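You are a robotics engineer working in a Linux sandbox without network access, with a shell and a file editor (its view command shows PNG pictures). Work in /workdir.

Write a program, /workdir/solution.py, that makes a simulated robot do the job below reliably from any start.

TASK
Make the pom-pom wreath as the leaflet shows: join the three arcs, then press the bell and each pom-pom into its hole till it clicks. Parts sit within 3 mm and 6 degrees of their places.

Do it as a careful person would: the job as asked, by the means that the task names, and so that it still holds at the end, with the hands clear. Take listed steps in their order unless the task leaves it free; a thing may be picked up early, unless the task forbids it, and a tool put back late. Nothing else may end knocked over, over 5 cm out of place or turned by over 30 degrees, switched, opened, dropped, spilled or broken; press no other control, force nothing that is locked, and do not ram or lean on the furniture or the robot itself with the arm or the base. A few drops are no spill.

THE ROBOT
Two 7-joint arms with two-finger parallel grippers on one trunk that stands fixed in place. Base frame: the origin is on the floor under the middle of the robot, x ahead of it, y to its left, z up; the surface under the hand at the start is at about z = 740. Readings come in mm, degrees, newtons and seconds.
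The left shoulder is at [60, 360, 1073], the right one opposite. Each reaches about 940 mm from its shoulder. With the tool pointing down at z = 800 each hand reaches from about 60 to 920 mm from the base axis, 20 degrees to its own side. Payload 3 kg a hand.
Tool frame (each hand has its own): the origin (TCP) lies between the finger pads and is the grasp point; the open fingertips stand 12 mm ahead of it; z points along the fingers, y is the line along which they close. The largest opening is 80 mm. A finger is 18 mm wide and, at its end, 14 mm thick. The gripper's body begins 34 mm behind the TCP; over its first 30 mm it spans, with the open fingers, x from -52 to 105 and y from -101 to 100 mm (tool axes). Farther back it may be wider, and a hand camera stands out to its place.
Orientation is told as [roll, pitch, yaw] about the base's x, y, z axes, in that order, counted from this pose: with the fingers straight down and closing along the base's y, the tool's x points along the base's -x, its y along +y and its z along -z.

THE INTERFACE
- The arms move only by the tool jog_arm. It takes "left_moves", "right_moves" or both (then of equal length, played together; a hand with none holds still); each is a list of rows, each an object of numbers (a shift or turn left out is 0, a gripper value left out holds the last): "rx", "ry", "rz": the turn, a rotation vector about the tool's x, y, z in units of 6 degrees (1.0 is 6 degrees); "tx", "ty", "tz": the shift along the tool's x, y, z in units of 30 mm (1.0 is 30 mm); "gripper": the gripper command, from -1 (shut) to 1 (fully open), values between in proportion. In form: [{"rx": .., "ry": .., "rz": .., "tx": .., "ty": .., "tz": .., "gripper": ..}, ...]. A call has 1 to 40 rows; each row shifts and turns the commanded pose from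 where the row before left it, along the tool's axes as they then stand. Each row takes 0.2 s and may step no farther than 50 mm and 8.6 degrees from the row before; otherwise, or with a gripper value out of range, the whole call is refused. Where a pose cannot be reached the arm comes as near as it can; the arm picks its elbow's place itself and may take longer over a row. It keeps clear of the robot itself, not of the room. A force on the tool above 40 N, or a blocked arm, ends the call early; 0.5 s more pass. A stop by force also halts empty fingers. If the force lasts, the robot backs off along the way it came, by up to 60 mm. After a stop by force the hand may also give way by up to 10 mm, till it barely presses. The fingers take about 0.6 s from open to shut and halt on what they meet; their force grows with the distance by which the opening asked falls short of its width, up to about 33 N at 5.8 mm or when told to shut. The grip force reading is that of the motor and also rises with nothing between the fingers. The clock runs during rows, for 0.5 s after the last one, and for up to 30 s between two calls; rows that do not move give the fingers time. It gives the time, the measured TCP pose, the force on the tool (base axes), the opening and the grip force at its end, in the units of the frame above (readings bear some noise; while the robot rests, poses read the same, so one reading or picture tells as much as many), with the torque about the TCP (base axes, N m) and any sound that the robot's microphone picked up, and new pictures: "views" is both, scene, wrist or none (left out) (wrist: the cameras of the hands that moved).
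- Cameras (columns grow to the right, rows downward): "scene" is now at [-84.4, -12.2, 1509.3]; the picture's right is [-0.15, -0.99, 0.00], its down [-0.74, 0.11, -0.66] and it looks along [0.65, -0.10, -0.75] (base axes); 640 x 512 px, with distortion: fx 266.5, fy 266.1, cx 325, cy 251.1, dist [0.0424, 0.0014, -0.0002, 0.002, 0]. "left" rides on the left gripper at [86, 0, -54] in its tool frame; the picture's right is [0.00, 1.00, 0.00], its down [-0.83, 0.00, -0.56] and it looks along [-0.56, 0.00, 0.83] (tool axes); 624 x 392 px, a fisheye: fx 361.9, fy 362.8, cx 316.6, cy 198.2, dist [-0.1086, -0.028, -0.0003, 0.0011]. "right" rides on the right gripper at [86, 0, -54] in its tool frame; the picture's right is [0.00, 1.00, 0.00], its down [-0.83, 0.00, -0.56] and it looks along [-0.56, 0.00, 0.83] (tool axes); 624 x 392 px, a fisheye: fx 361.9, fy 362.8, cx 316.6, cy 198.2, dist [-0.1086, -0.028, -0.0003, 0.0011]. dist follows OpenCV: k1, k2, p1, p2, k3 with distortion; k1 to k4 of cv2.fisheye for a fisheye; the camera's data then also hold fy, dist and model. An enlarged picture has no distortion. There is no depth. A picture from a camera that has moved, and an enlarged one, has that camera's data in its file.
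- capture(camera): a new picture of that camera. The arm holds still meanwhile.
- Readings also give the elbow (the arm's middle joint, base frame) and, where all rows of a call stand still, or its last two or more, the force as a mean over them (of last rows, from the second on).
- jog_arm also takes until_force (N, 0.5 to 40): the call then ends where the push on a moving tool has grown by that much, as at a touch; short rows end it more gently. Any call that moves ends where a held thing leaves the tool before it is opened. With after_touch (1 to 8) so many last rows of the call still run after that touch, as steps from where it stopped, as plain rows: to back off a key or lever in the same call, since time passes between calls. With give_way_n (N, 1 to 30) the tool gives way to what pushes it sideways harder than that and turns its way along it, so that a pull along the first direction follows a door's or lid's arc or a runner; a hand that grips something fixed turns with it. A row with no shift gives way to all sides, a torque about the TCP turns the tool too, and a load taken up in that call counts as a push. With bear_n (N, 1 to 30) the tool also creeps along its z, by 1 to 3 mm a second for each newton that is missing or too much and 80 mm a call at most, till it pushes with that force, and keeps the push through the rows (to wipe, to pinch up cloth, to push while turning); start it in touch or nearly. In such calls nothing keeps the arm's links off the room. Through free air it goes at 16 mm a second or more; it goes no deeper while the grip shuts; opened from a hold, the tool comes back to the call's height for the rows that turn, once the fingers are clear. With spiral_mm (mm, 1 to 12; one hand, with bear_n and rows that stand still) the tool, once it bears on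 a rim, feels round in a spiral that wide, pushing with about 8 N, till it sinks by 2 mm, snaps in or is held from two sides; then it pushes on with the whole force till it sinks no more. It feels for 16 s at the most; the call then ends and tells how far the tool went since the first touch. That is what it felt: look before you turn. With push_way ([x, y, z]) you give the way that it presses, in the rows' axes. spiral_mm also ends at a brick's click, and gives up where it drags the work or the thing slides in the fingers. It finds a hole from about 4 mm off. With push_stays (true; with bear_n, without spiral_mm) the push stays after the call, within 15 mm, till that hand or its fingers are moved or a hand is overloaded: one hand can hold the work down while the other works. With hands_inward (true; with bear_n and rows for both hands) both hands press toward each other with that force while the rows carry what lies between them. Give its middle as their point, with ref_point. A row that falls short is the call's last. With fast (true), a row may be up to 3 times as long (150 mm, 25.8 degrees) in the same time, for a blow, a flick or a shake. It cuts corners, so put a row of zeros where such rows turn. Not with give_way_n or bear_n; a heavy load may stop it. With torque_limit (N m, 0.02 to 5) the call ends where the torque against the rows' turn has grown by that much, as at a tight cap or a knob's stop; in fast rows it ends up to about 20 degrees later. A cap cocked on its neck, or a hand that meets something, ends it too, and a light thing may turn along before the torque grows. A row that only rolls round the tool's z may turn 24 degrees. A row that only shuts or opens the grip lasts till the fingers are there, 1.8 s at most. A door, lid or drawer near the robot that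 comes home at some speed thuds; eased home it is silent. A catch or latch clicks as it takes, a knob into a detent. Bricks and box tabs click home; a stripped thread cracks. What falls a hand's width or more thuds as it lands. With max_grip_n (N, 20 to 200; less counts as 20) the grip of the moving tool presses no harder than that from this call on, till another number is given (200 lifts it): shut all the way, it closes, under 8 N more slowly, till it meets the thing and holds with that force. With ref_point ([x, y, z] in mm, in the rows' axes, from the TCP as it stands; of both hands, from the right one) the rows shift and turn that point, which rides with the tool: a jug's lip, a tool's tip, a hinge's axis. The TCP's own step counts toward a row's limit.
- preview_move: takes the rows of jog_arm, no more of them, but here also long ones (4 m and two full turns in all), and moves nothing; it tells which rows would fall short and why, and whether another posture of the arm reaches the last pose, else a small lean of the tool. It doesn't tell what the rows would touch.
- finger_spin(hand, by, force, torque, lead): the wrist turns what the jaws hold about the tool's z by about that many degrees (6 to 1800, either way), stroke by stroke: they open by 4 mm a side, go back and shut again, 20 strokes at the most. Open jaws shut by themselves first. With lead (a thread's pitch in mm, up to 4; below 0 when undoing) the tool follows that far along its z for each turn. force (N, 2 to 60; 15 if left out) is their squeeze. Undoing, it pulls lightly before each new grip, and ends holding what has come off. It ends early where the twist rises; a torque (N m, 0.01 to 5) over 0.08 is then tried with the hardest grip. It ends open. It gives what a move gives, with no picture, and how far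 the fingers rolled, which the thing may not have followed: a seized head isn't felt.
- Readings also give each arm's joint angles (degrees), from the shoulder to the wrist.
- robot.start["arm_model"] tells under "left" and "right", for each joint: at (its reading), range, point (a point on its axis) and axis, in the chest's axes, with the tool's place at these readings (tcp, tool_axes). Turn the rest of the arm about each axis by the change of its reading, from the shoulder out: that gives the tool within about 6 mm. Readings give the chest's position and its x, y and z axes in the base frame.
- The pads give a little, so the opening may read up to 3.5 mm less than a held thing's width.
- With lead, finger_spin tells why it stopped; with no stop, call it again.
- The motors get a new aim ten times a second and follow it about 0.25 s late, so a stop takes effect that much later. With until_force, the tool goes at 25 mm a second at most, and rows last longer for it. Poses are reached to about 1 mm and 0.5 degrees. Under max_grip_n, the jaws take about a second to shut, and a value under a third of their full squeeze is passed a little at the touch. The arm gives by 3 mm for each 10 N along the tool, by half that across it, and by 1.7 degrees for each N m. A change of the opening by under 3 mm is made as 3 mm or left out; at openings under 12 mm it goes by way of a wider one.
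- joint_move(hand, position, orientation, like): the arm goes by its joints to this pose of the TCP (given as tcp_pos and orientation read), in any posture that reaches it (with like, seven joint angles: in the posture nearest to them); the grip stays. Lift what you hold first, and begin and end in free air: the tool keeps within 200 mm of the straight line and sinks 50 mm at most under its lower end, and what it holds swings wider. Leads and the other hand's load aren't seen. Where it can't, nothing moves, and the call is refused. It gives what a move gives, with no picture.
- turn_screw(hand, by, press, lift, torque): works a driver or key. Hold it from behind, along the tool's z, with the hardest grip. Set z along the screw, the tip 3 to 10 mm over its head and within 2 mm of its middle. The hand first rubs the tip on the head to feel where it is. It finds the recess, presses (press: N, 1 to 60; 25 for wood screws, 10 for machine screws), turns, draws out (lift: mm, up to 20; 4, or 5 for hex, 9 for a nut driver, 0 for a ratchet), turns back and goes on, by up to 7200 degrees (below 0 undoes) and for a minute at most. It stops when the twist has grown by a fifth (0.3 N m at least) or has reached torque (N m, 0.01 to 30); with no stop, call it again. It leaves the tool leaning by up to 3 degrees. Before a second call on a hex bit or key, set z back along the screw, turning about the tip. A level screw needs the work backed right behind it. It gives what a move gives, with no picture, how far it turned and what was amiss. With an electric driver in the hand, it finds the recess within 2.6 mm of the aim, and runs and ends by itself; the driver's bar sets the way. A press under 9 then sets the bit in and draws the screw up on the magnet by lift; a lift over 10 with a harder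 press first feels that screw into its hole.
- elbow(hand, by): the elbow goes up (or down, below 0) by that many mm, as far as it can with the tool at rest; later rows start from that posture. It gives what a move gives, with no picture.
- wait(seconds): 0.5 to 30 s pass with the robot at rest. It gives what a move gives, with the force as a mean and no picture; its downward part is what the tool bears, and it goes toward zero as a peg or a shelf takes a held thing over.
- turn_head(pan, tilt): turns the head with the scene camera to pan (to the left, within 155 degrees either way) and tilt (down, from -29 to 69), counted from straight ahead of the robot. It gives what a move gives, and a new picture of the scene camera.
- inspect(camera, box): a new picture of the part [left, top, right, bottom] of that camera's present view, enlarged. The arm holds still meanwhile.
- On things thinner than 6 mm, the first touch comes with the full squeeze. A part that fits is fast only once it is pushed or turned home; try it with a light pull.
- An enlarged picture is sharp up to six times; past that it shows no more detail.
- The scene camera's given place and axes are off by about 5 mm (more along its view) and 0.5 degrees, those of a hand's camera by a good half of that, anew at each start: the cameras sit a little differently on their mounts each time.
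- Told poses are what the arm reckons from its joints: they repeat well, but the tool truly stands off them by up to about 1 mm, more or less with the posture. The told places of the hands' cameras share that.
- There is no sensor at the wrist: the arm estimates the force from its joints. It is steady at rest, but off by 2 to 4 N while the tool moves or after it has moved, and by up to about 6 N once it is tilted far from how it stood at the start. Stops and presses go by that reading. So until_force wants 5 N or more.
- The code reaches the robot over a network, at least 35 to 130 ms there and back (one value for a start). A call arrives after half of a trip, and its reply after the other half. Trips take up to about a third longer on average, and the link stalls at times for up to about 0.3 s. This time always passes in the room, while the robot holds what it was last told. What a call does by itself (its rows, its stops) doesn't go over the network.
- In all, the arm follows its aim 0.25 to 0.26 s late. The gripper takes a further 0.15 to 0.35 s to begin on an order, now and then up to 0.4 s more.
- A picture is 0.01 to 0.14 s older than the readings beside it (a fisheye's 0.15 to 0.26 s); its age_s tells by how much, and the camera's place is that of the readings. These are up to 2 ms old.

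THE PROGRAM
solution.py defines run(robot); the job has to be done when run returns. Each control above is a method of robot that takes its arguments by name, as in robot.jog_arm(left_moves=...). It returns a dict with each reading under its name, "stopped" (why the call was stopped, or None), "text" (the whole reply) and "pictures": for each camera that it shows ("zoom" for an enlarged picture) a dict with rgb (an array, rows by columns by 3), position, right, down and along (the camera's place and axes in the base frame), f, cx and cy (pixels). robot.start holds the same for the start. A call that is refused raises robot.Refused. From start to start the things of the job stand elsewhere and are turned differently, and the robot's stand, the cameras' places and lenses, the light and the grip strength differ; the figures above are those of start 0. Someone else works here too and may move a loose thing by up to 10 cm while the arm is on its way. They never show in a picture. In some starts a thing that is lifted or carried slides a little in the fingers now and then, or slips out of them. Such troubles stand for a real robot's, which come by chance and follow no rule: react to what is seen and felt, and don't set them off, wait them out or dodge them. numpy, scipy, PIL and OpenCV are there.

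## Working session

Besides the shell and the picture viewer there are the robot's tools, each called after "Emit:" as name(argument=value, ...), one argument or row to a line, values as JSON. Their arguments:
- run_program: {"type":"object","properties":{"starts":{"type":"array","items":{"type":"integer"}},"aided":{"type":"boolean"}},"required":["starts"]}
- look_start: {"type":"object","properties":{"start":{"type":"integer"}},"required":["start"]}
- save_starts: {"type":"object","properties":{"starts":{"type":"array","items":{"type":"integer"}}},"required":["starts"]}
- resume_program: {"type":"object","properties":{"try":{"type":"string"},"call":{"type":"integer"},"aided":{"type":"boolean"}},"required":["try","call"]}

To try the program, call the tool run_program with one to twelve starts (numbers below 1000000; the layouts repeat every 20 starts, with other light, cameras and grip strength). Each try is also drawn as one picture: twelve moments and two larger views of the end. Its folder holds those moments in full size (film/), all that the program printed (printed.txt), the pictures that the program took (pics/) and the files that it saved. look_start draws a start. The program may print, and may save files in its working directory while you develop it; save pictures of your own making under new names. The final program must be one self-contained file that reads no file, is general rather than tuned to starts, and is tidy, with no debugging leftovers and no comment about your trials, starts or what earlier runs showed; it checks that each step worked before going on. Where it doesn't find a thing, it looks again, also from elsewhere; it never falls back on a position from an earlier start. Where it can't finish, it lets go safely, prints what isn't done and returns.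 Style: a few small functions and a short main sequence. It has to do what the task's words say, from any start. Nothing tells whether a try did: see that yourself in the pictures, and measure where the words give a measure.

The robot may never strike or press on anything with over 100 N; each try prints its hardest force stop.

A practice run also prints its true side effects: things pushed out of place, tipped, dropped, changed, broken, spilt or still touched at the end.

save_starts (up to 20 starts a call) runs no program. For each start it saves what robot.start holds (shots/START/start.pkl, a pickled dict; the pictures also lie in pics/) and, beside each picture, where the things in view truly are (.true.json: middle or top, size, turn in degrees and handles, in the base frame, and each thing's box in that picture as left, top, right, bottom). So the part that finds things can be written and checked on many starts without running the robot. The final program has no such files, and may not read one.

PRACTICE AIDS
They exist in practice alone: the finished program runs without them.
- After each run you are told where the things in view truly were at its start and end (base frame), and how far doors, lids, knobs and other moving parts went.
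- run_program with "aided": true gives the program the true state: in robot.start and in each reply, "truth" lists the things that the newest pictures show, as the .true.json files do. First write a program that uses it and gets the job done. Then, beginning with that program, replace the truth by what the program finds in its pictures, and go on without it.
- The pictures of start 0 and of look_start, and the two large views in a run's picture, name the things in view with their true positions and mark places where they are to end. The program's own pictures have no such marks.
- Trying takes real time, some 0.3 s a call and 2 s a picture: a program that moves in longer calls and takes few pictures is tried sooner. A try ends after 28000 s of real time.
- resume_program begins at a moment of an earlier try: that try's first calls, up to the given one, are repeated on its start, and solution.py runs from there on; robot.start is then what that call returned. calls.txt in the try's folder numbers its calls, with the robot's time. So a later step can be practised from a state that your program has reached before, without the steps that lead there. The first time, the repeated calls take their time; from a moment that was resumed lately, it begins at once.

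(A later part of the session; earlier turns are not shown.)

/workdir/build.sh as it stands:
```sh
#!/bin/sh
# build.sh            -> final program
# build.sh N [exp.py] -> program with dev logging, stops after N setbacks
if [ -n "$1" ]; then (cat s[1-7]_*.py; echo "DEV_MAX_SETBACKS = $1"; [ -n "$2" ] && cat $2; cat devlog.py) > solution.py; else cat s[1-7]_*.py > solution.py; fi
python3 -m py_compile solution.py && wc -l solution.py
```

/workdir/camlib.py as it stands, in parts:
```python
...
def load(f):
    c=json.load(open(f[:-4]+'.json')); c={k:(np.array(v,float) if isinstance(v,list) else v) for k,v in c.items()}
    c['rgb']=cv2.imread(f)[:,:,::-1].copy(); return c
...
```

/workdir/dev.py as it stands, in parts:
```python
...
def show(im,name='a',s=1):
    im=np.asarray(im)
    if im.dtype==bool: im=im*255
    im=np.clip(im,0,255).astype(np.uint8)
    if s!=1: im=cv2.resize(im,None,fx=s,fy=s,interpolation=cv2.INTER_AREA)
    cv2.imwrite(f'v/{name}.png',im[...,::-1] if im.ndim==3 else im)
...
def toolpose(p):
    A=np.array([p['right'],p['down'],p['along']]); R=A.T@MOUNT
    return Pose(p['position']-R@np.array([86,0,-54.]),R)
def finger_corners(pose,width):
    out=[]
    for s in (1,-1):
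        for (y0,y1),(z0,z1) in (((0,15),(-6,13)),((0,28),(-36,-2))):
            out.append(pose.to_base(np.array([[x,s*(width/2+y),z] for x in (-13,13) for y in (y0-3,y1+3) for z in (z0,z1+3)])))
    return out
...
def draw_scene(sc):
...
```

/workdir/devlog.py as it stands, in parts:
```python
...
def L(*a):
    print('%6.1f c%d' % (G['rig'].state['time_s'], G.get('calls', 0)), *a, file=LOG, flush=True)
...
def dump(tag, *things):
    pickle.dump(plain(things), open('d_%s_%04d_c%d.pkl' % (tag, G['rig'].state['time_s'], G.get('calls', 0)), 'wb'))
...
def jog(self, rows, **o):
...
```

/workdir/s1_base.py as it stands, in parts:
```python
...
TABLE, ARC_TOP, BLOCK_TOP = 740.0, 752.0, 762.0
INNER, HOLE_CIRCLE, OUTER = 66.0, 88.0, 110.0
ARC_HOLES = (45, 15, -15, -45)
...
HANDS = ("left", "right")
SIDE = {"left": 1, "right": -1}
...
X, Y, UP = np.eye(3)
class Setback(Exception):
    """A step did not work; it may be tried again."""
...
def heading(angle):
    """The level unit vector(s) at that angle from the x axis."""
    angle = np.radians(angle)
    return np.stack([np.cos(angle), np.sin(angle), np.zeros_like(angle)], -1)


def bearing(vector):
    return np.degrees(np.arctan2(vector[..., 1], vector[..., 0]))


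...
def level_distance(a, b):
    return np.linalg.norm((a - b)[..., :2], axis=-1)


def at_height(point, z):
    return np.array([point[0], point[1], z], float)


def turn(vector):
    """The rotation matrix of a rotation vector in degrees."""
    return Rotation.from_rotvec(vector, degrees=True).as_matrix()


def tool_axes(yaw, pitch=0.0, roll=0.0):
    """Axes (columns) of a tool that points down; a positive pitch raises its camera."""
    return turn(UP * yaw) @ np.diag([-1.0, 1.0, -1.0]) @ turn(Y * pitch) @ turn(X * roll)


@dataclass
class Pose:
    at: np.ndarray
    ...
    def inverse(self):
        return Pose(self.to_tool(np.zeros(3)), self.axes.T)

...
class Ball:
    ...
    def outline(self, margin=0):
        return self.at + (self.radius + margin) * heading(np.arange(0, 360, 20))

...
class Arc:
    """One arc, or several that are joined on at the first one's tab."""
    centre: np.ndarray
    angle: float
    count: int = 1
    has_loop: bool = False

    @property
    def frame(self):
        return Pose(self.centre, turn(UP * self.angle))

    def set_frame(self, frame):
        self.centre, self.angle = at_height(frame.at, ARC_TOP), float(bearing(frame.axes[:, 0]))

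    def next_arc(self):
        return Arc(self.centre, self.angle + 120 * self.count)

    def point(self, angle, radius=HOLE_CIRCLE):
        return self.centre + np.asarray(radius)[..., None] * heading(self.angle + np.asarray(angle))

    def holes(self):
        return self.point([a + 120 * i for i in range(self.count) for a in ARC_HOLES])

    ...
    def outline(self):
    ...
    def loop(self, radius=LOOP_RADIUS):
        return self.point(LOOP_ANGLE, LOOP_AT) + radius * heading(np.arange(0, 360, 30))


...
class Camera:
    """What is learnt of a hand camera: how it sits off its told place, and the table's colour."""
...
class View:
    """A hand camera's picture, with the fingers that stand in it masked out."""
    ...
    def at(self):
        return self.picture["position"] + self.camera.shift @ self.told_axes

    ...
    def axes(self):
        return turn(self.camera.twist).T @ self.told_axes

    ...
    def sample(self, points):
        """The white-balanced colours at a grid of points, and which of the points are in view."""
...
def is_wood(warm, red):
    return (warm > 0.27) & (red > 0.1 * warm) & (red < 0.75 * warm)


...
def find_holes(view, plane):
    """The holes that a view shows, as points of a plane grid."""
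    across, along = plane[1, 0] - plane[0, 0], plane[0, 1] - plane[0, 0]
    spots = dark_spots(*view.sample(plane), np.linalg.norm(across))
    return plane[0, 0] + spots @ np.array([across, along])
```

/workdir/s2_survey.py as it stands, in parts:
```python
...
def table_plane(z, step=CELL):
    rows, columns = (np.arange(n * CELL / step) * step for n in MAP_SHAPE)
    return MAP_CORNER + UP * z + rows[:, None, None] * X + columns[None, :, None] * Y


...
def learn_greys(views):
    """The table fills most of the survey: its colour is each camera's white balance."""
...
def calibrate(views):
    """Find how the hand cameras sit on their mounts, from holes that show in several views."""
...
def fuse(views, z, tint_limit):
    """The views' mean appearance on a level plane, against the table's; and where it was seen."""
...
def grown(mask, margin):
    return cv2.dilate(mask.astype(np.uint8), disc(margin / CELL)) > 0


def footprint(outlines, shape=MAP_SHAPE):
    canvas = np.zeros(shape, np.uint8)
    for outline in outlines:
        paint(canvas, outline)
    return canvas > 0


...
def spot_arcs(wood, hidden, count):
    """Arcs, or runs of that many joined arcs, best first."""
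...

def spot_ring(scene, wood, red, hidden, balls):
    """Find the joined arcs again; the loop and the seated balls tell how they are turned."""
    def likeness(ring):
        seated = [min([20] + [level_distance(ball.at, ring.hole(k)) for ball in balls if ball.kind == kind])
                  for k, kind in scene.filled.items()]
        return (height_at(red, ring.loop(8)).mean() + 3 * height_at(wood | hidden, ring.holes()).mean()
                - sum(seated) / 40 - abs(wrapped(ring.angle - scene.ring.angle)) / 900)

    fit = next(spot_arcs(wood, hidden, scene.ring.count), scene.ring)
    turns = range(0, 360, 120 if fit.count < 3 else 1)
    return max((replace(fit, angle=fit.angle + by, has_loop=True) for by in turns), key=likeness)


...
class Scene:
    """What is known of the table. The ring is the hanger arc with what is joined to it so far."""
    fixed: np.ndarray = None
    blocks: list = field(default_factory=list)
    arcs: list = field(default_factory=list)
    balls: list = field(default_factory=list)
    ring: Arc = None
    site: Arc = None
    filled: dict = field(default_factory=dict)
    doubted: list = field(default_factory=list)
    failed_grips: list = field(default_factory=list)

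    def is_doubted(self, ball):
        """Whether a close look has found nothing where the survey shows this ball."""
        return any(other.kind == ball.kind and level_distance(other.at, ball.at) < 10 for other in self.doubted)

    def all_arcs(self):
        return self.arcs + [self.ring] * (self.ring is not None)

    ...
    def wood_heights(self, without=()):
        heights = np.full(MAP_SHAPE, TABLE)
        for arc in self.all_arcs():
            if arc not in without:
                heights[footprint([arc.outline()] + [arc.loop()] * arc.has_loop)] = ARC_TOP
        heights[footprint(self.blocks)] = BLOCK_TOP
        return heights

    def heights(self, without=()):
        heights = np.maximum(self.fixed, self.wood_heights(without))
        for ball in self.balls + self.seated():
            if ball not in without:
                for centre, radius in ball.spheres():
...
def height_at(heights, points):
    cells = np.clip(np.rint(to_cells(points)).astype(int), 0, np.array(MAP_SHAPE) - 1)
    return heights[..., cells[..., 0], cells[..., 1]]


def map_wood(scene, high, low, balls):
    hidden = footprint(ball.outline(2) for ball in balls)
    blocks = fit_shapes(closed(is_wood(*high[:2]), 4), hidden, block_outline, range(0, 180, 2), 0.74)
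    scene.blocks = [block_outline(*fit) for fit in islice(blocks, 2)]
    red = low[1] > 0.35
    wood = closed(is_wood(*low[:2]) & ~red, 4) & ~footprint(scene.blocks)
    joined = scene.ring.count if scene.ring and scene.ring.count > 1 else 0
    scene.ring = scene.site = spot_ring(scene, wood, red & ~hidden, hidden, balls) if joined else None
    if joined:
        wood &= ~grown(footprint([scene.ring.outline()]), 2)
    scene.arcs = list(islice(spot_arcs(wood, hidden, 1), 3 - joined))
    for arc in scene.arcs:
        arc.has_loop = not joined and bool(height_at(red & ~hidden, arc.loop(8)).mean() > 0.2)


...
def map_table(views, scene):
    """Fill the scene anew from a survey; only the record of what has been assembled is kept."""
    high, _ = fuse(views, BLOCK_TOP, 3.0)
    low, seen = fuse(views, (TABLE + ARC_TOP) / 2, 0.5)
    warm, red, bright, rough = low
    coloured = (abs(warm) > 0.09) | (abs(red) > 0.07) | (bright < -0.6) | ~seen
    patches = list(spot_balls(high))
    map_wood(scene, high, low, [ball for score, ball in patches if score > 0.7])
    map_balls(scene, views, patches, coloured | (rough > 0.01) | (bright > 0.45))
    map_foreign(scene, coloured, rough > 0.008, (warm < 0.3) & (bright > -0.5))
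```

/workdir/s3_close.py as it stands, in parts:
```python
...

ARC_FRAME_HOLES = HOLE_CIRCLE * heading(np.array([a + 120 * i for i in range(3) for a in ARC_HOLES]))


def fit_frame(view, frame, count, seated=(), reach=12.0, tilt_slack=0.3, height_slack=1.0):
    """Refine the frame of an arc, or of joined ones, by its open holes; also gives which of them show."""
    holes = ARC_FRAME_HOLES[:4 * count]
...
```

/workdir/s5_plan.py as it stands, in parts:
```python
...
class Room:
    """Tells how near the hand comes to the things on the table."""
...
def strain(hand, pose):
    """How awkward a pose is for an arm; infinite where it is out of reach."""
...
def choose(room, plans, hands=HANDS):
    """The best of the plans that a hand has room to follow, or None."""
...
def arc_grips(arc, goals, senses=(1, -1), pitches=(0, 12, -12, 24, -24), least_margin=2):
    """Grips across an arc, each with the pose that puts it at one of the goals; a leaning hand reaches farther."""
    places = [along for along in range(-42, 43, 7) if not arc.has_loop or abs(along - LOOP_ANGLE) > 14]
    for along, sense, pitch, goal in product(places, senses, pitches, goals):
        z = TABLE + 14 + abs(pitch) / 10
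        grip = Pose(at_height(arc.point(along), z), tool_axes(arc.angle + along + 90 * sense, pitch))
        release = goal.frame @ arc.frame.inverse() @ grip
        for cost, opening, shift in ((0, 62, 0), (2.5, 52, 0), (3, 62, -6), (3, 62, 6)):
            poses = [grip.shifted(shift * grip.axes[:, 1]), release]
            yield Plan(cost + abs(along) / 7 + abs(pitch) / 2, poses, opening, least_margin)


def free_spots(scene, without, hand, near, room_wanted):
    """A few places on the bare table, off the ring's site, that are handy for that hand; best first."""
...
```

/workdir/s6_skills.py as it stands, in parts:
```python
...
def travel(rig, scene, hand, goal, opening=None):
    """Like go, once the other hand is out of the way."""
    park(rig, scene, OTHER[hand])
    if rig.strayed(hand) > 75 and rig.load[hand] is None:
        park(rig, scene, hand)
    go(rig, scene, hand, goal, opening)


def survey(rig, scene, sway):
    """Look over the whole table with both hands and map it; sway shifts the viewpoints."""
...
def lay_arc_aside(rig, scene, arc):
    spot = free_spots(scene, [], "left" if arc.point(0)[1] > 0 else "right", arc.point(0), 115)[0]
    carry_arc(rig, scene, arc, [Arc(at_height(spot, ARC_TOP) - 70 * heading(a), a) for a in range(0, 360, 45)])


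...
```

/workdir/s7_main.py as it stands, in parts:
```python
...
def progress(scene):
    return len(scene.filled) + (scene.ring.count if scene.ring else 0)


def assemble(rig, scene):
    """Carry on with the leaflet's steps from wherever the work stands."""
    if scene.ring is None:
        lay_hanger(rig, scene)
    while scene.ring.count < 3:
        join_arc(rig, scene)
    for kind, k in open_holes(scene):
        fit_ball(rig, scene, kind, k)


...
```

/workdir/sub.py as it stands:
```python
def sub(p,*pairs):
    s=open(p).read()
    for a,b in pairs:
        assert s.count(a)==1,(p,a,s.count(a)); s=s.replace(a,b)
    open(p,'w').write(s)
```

```bash
cd /workdir && cat > t47.py <<'E'
from dev import *
P=camlib.survey('046_start116',0,14+36)
cams={h:Camera() for h in HANDS}
mk=lambda ps:[View(p,cams[p['cam']],finger_corners(toolpose(p),2)) for p in ps]
V=mk(P[:12]); learn_greys(V); calibrate(V)
pickle.dump(cams,open('v/cams116.pkl','wb'))
V=mk(P[14:26])
pl=table_plane(756,1.0)[330:640,560:980]
tot=0;w=0
for v in V:
    rgb,seen=v.sample(pl); ww=seen*(1/np.linalg.norm(pl-v.at,axis=-1)*300)**6; tot=tot+rgb*ww[...,None]; w=w+ww
im=(tot/w[...,None])
high,_=fuse(V,BLOCK_TOP,3.0); low,seen=fuse(V,746,0.5)
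wood=cv2.resize(np.dstack([255*is_wood(*low[:2]),255*is_wood(*high[:2]),255*(low[1]>0.35)]).astype(np.uint8)[165:320,280:490],None,fx=2,fy=2,interpolation=0)
show(np.hstack([im[::-1,::-1],wood[::-1,::-1]]),'a',1.5)
sc=Scene(); map_table(V,sc); print([(a.centre,a.angle,a.has_loop) for a in sc.arcs], [(b.kind,b.at) for b in sc.balls])
E
python3 t47.py
```

```text
[(array([ 629.56, -158.04,  752.  ]), np.float64(272.0), False), (array([628.44,   2.04, 752.  ]), np.float64(92.0), False)] [('bell', array([ 734.78, -291.51,  757.86])), ('red', array([670.87, 307.39, 759.65])), ('red', array([ 577.65, -504.41,  759.98])), ('green', array([ 503.92, -417.53,  759.41])), ('green', array([525.  , -68.15, 759.34])), ('green', array([586.77,  14.79, 759.44])), ('white', array([ 500.18, -228.47,  759.38])), ('white', array([559.46, 255.41, 759.78])), ('white', array([ 597.24, -286.28,  760.16])), ('white', array([ 602.44, -102.75,  760.5 ])), ('white', array([ 688.32, -462.09,  761.03])), ('white', array([710.11, 324.82, 759.92]))]
```

View /workdir/v/a.png

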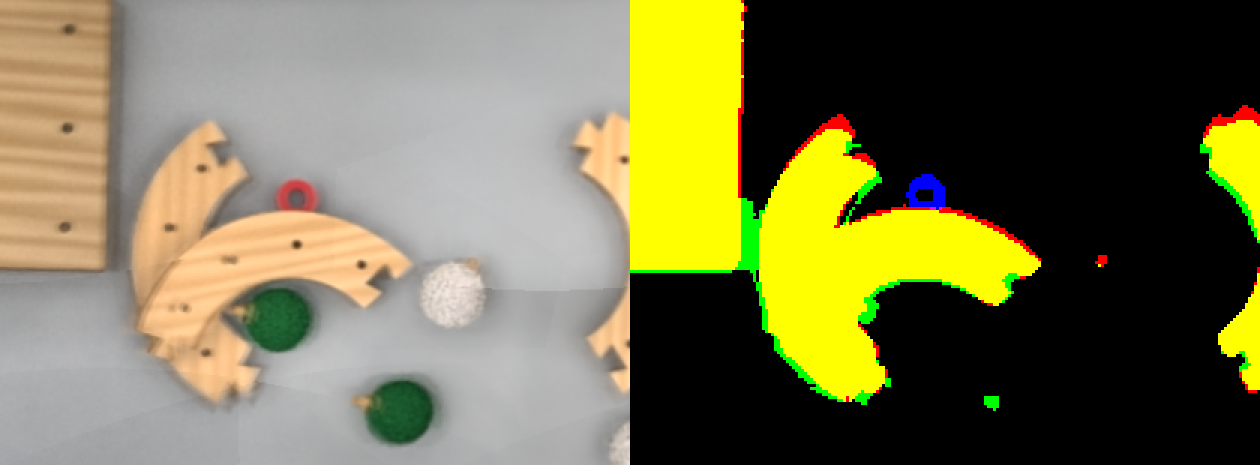

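```bash
cd /workdir && mkdir -p bak046 && cp s[1-7]_*.py bak046/ && python3 - <<'E'
from sub import sub
sub('s1_base.py',
('''    """One arc, or several that are joined on at the first one's tab."""
    centre: np.ndarray
    angle: float
    count: int = 1
    has_loop: bool = False

    @property
    def frame(self):
        return Pose(self.centre, turn(UP * self.angle))

    def set_frame(self, frame):
        self.centre, self.angle = at_height(frame.at, ARC_TOP), float(bearing(frame.axes[:, 0]))
''','''    """One arc, or several that are joined on at the first one's tab; only a perched one has a tilt."""
    centre: np.ndarray
    angle: float
    count: int = 1
    has_loop: bool = False
    tilt: np.ndarray = field(default_factory=lambda: np.eye(3))

    @property
    def frame(self):
        return Pose(self.centre, self.tilt @ turn(UP * self.angle))

    def is_perched(self):
        """Whether it rests on some other thing, as it may after a fall."""
        return self.count == 1 and self.holes()[:, 2].max() > ARC_TOP + 5

    def set_frame(self, frame):
        self.centre, self.angle = frame.at, float(bearing(frame.axes[:, 0]))
        self.tilt = frame.axes @ turn(-UP * self.angle)
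        if not self.is_perched():
            self.centre, self.tilt = at_height(frame.at, ARC_TOP), np.eye(3)
'''),
('''heading(self.angle + np.asarray(angle))
''','''heading(self.angle + np.asarray(angle)) @ self.tilt.T
'''))
sub('s3_close.py',
('''ARC_FRAME_HOLES = HOLE_CIRCLE * heading(np.array([a + 120 * i for i in range(3) for a in ARC_HOLES]))


''',''))
sub('s1_base.py',
('''@dataclass
class Pose:''','''ARC_FRAME_HOLES = HOLE_CIRCLE * heading(np.array([a + 120 * i for i in range(3) for a in ARC_HOLES]))


@dataclass
class Pose:'''))
sub('s2_survey.py',
('''def spot_ring(scene''','''def locate_holes(views):
    """The places in space of the holes on which three or more views agree."""
    plane, heights = table_plane(BLOCK_TOP, 1.0), np.arange(ARC_TOP - 4, ARC_TOP + 55)[:, None]
    sights = [view.at + (hole - view.at) * (view.at[2] - heights) / (view.at[2] - BLOCK_TOP)
              for view in views for hole in find_holes(view, plane)]
    agreement = [np.exp(-level_distance(np.array(sights), sight) ** 2 / 2).sum(0) for sight in sights]
    points = np.array([sight[votes.argmax()] for sight, votes in zip(sights, agreement) if votes.max() > 2.2])
    groups = fclusterdata(points, 8, "distance")
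    return np.array([np.median(points[groups == group], axis=0) for group in np.unique(groups)])


def arcs_by_holes(holes):
    """The arcs, lying level or not, that fit runs of four holes."""
    pattern, runs = ARC_FRAME_HOLES[:4], [[i] for i in range(len(holes))]
    gaps, spans = (np.linalg.norm(points[:, None] - points, axis=-1) for points in (holes, pattern))
    for n in (1, 2, 3):
        runs = [run + [i] for run in runs for i in np.flatnonzero(abs(gaps[run].T - spans[n, :n]).max(1) < 2.5)]
    for points in holes[np.array(runs, int)]:
        spin, misfit = Rotation.align_vectors(points - points.mean(0), pattern - pattern.mean(0))
        if misfit < 3 and spin.apply(UP)[2] > 0.7:
            arc = Arc(points.mean(0), 0, has_loop=True)
            arc.set_frame(Pose(points.mean(0) - spin.apply(pattern.mean(0)), spin.as_matrix()))
            yield arc


def spot_perched(views):
    """A list of the topmost arc that rests on something, if there is one."""
    perched = [arc for arc in arcs_by_holes(locate_holes(views)) if arc.is_perched()]
    return sorted(perched, key=lambda arc: arc.holes()[:, 2].mean())[-1:]


def spot_ring(scene'''),
('''    site: Arc = None
''','''    site: Arc = field(default_factory=lambda: Arc(np.array([450.0, 0.0, ARC_TOP]), 0))
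'''),
('''        for arc in self.all_arcs():
            if arc not in without:
                heights[footprint([arc.outline()] + [arc.loop()] * arc.has_loop)] = ARC_TOP
        heights[footprint(self.blocks)] = BLOCK_TOP
        return heights
''','''        heights[footprint(self.blocks)] = BLOCK_TOP
        for arc in self.all_arcs():
            if arc not in without:
                covered = footprint([arc.outline()] + [arc.loop()] * arc.has_loop)
                heights = np.maximum(heights, covered * arc.outline()[:, 2].max())
        return heights
'''),
('''def map_wood(scene, high, low, balls):
    hidden = footprint(ball.outline(2) for ball in balls)
''','''def map_wood(scene, views, high, low, balls):
    joined = scene.ring.count if scene.ring and scene.ring.count > 1 else 0
    perched = spot_perched(views) if joined < 3 else []
    hidden = footprint([ball.outline(2) for ball in balls] + [arc.outline() for arc in perched])
'''),
('''    joined = scene.ring.count if scene.ring and scene.ring.count > 1 else 0
    scene.ring = scene.site = spot_ring(scene, wood, red & ~hidden, hidden, balls) if joined else None
    if joined:
        wood &= ~grown(footprint([scene.ring.outline()]), 2)
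    scene.arcs = list(islice(spot_arcs(wood, hidden, 1), 3 - joined))
    for arc in scene.arcs:
        arc.has_loop = not joined and bool(height_at(red & ~hidden, arc.loop(8)).mean() > 0.2)
''','''    scene.ring = spot_ring(scene, wood, red & ~hidden, hidden, balls) if joined else None
    if joined:
        scene.site = scene.ring
        wood &= ~grown(footprint([scene.ring.outline()]), 2)
    level = list(islice(spot_arcs(wood, hidden, 1), 3 - joined - len(perched)))
    for arc in level:
        arc.has_loop = not joined and bool(height_at(red & ~hidden, arc.loop(8)).mean() > 0.2)
    scene.arcs = perched + level
'''),
('map_wood(scene, high, low, [','map_wood(scene, views, high, low, ['))
sub('s5_plan.py',
('''    for along, sense, pitch, goal in product(places, senses, pitches, goals):
        z = TABLE + 14 + abs(pitch) / 10
        grip = Pose(at_height(arc.point(along), z), tool_axes(arc.angle + along + 90 * sense, pitch))
        release = goal.frame @ arc.frame.inverse() @ grip
''','''    for along, sense, pitch, goal in product(places, senses, pitches, goals):
        above = 2 + abs(pitch) / 10 + 2 * arc.is_perched()
        on_arc = Pose(at_height(HOLE_CIRCLE * heading(along), above), tool_axes(along + 90 * sense, pitch))
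        grip, release = arc.frame @ on_arc, goal.frame @ on_arc
'''))
sub('s7_main.py',
('''    if scene.ring is None:
        lay_hanger''','''    for arc in filter(Arc.is_perched, scene.arcs):
        lay_arc_aside(rig, scene, arc)
        raise Setback("an arc lay on top of something")
    if scene.ring is None:
        lay_hanger'''))
E
cat > t48.py <<'E'
from dev import *
P=camlib.survey('046_start116',0,14+48)
cams=pickle.load(open('v/cams116.pkl','rb'))
mk=lambda ps:[View(p,cams[p['cam']],finger_corners(toolpose(p),2)) for p in ps]
for first in (0,14,26,38,50):
    V=mk(P[first:first+12]); t=time.process_time()
    H=locate_holes(V); t=time.process_time()-t
    print('%.1fs'%t,len(H),np.sort(H[:,2]).round().astype(int))
    for a in spot_perched(V): print('  ',a.centre,a.angle,a.holes()[:,2],np.degrees(np.arccos(a.tilt[2,2])))
sc=Scene(); map_table(V,sc); print([(a.centre,a.angle,a.has_loop) for a in sc.arcs], len(sc.balls), len(sc.blocks))
arc=sc.arcs[0]
spot = free_spots(sc, [], "left" if arc.point(0)[1] > 0 else "right", arc.point(0), 115)[0]
goals=[Arc(at_height(spot, ARC_TOP) - 70 * heading(a), a) for a in range(0, 360, 45)]
t=time.process_time(); p=choose(Room(sc,[arc]),arc_grips(arc,goals)); print(p, time.process_time()-t)
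show(draw_scene(sc),'a',1.5)
E
python3 t48.py
```

```text
1.8s 25 [752 752 752 752 752 752 752 752 752 752 752 752 762 762 762 762 762 762 762 762 762 762 762 762 771]
1.8s 23 [751 751 751 752 752 752 752 754 758 761 761 761 761 761 761 762 762 762 762 762 762 762 766]
   [548.22   4.24 760.03] 13.363451050349488 [765.93 762.17 757.82 754.07] 5.468828024393839
1.7s 25 [751 751 752 752 752 752 752 754 758 761 761 761 761 762 762 762 762 762 762 762 762 762 766 767 776]
   [548.36   4.26 760.9 ] 13.452180046322939 [765.96 762.1  757.92 754.53] 5.300486632337807
1.7s 22 [750 750 751 751 751 751 751 754 757 760 760 761 761 761 761 761 762 762 762 762 762 765]
   [548.2    3.59 760.88] 13.319836603103619 [765.   761.01 756.99 754.01] 5.222311271492292
1.7s 24 [751 751 751 751 752 752 752 754 758 761 761 761 761 761 761 762 762 762 762 762 762 762 766 777]
   [548.32   4.3  760.  ] 13.374123760883109 [765.92 762.17 757.83 754.08] 5.456623753469109
[(array([548.32,   4.3 , 760.  ]), 13.374123760883109, True), (array([ 629.56, -158.04,  752.  ]), np.float64(272.0), False), (array([628.44,   2.04, 752.  ]), np.float64(92.0), False)] 12 2
Plan(cost=np.float64(3.885324051207885), poses=[Pose(at=array([625.59, -37.97, 758.38]), axes=array([[ 0.48,  0.88, -0.02],
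       [ 0.87, -0.48,  0.09],
       [ 0.07, -0.06, -1.  ]])), Pose(at=array([622.88, 393.4 , 756.  ]), axes=array([[-0.74,  0.67,  0.  ],
       [ 0.67,  0.74,  0.  ],
       [ 0.  ,  0.  , -1.  ]]))], opening=52, least_margin=2, hand='left') 0.7146439540000031
```

View /workdir/v/a.png

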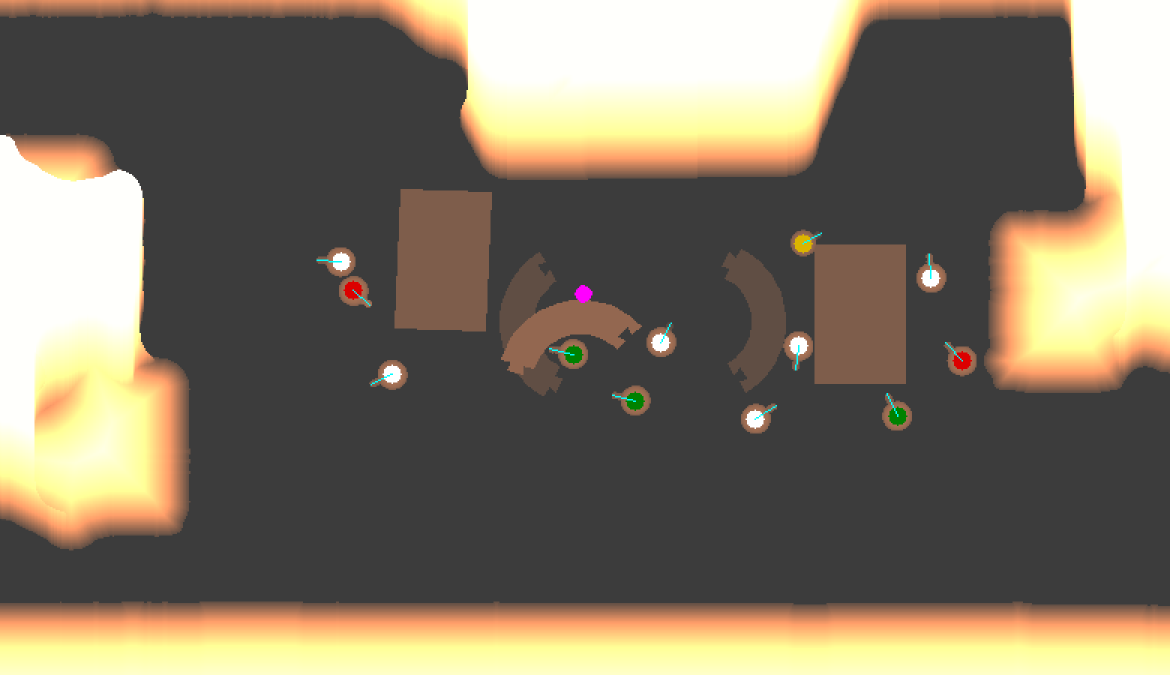

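```bash
cd /workdir && cat > exp_arcdrop.py <<'E'
PATIENCE = 60
_grasp0 = grasp
def grasp(rig, scene, plan, thing, *width):
    pose = _grasp0(rig, scene, plan, thing, *width)
    if 'rng' not in G:
        G['rng'] = np.random.default_rng(int(abs(rig.robot.start['right_tcp_pos'][0] * 10 + rig.robot.start['left_tcp_pos'][1] * 1000)))
        G['modes'] = [list(G['rng'].permutation(['arc', 'ball', 'block'])[:2]), [G['rng'].choice(['ring', 'ring', 'ball'])], ['ring']]
    rng = G['rng']; modes = G['modes'][progress(scene)] if progress(scene) < 3 else []
    if isinstance(thing, Arc) and not thing.is_perched() and modes:
        mode = modes.pop(0); hand = plan.hand; near = lambda ps: min(ps, key=lambda p: level_distance(p, np.array([560, 60. * SIDE[hand], 0])))
        others = [a for a in scene.all_arcs() if a is not thing]
        if mode == 'arc': at = near([a.point(0) for a in others])
        elif mode == 'ball': at = near([b.at for b in scene.balls])
        elif mode == 'block': at = near([b.mean(0) for b in scene.blocks]) - 30 * X
        else: at = (scene.ring or scene.site).point(120 * scene.ring.count + rng.uniform(-60, 60)) if scene.ring else scene.site.centre
        at = at_height(at + rng.uniform(-30, 30, 3), 860)
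        goal = Pose(at, turn(UP * rng.uniform(-20, 20)) @ plan.poses[-1].axes)
        if not np.isfinite(strain(hand, goal)): goal = Pose(at, tool_axes(-45 * SIDE[hand]))
        travel(rig, scene, hand, goal)
        rig.grip(hand, 60); rig.jog({hand: [{}] * 4}); rig.grip(hand, 0)
        L('DROP', mode, at)
        raise Setback('dropped')
    return pose
def fit_ball(*a):
    raise SystemError('too many setbacks: RING DONE')
_sv0 = survey
def survey(rig, scene, sway):
    _sv0(rig, scene, sway)
    L('  arcs', [(a.holes()[:, 2].round().tolist()) for a in scene.arcs if a.is_perched()], 'truth', [(x['name'][0], x['centre'], x['tilt']) for x in rig.state.get('truth', []) if 'arc' in x['name'] and (x['tilt'] > 1 or x['centre'][2] > 747)])
E
./build.sh 16 exp_arcdrop.py
```

```text
1888 solution.py
```

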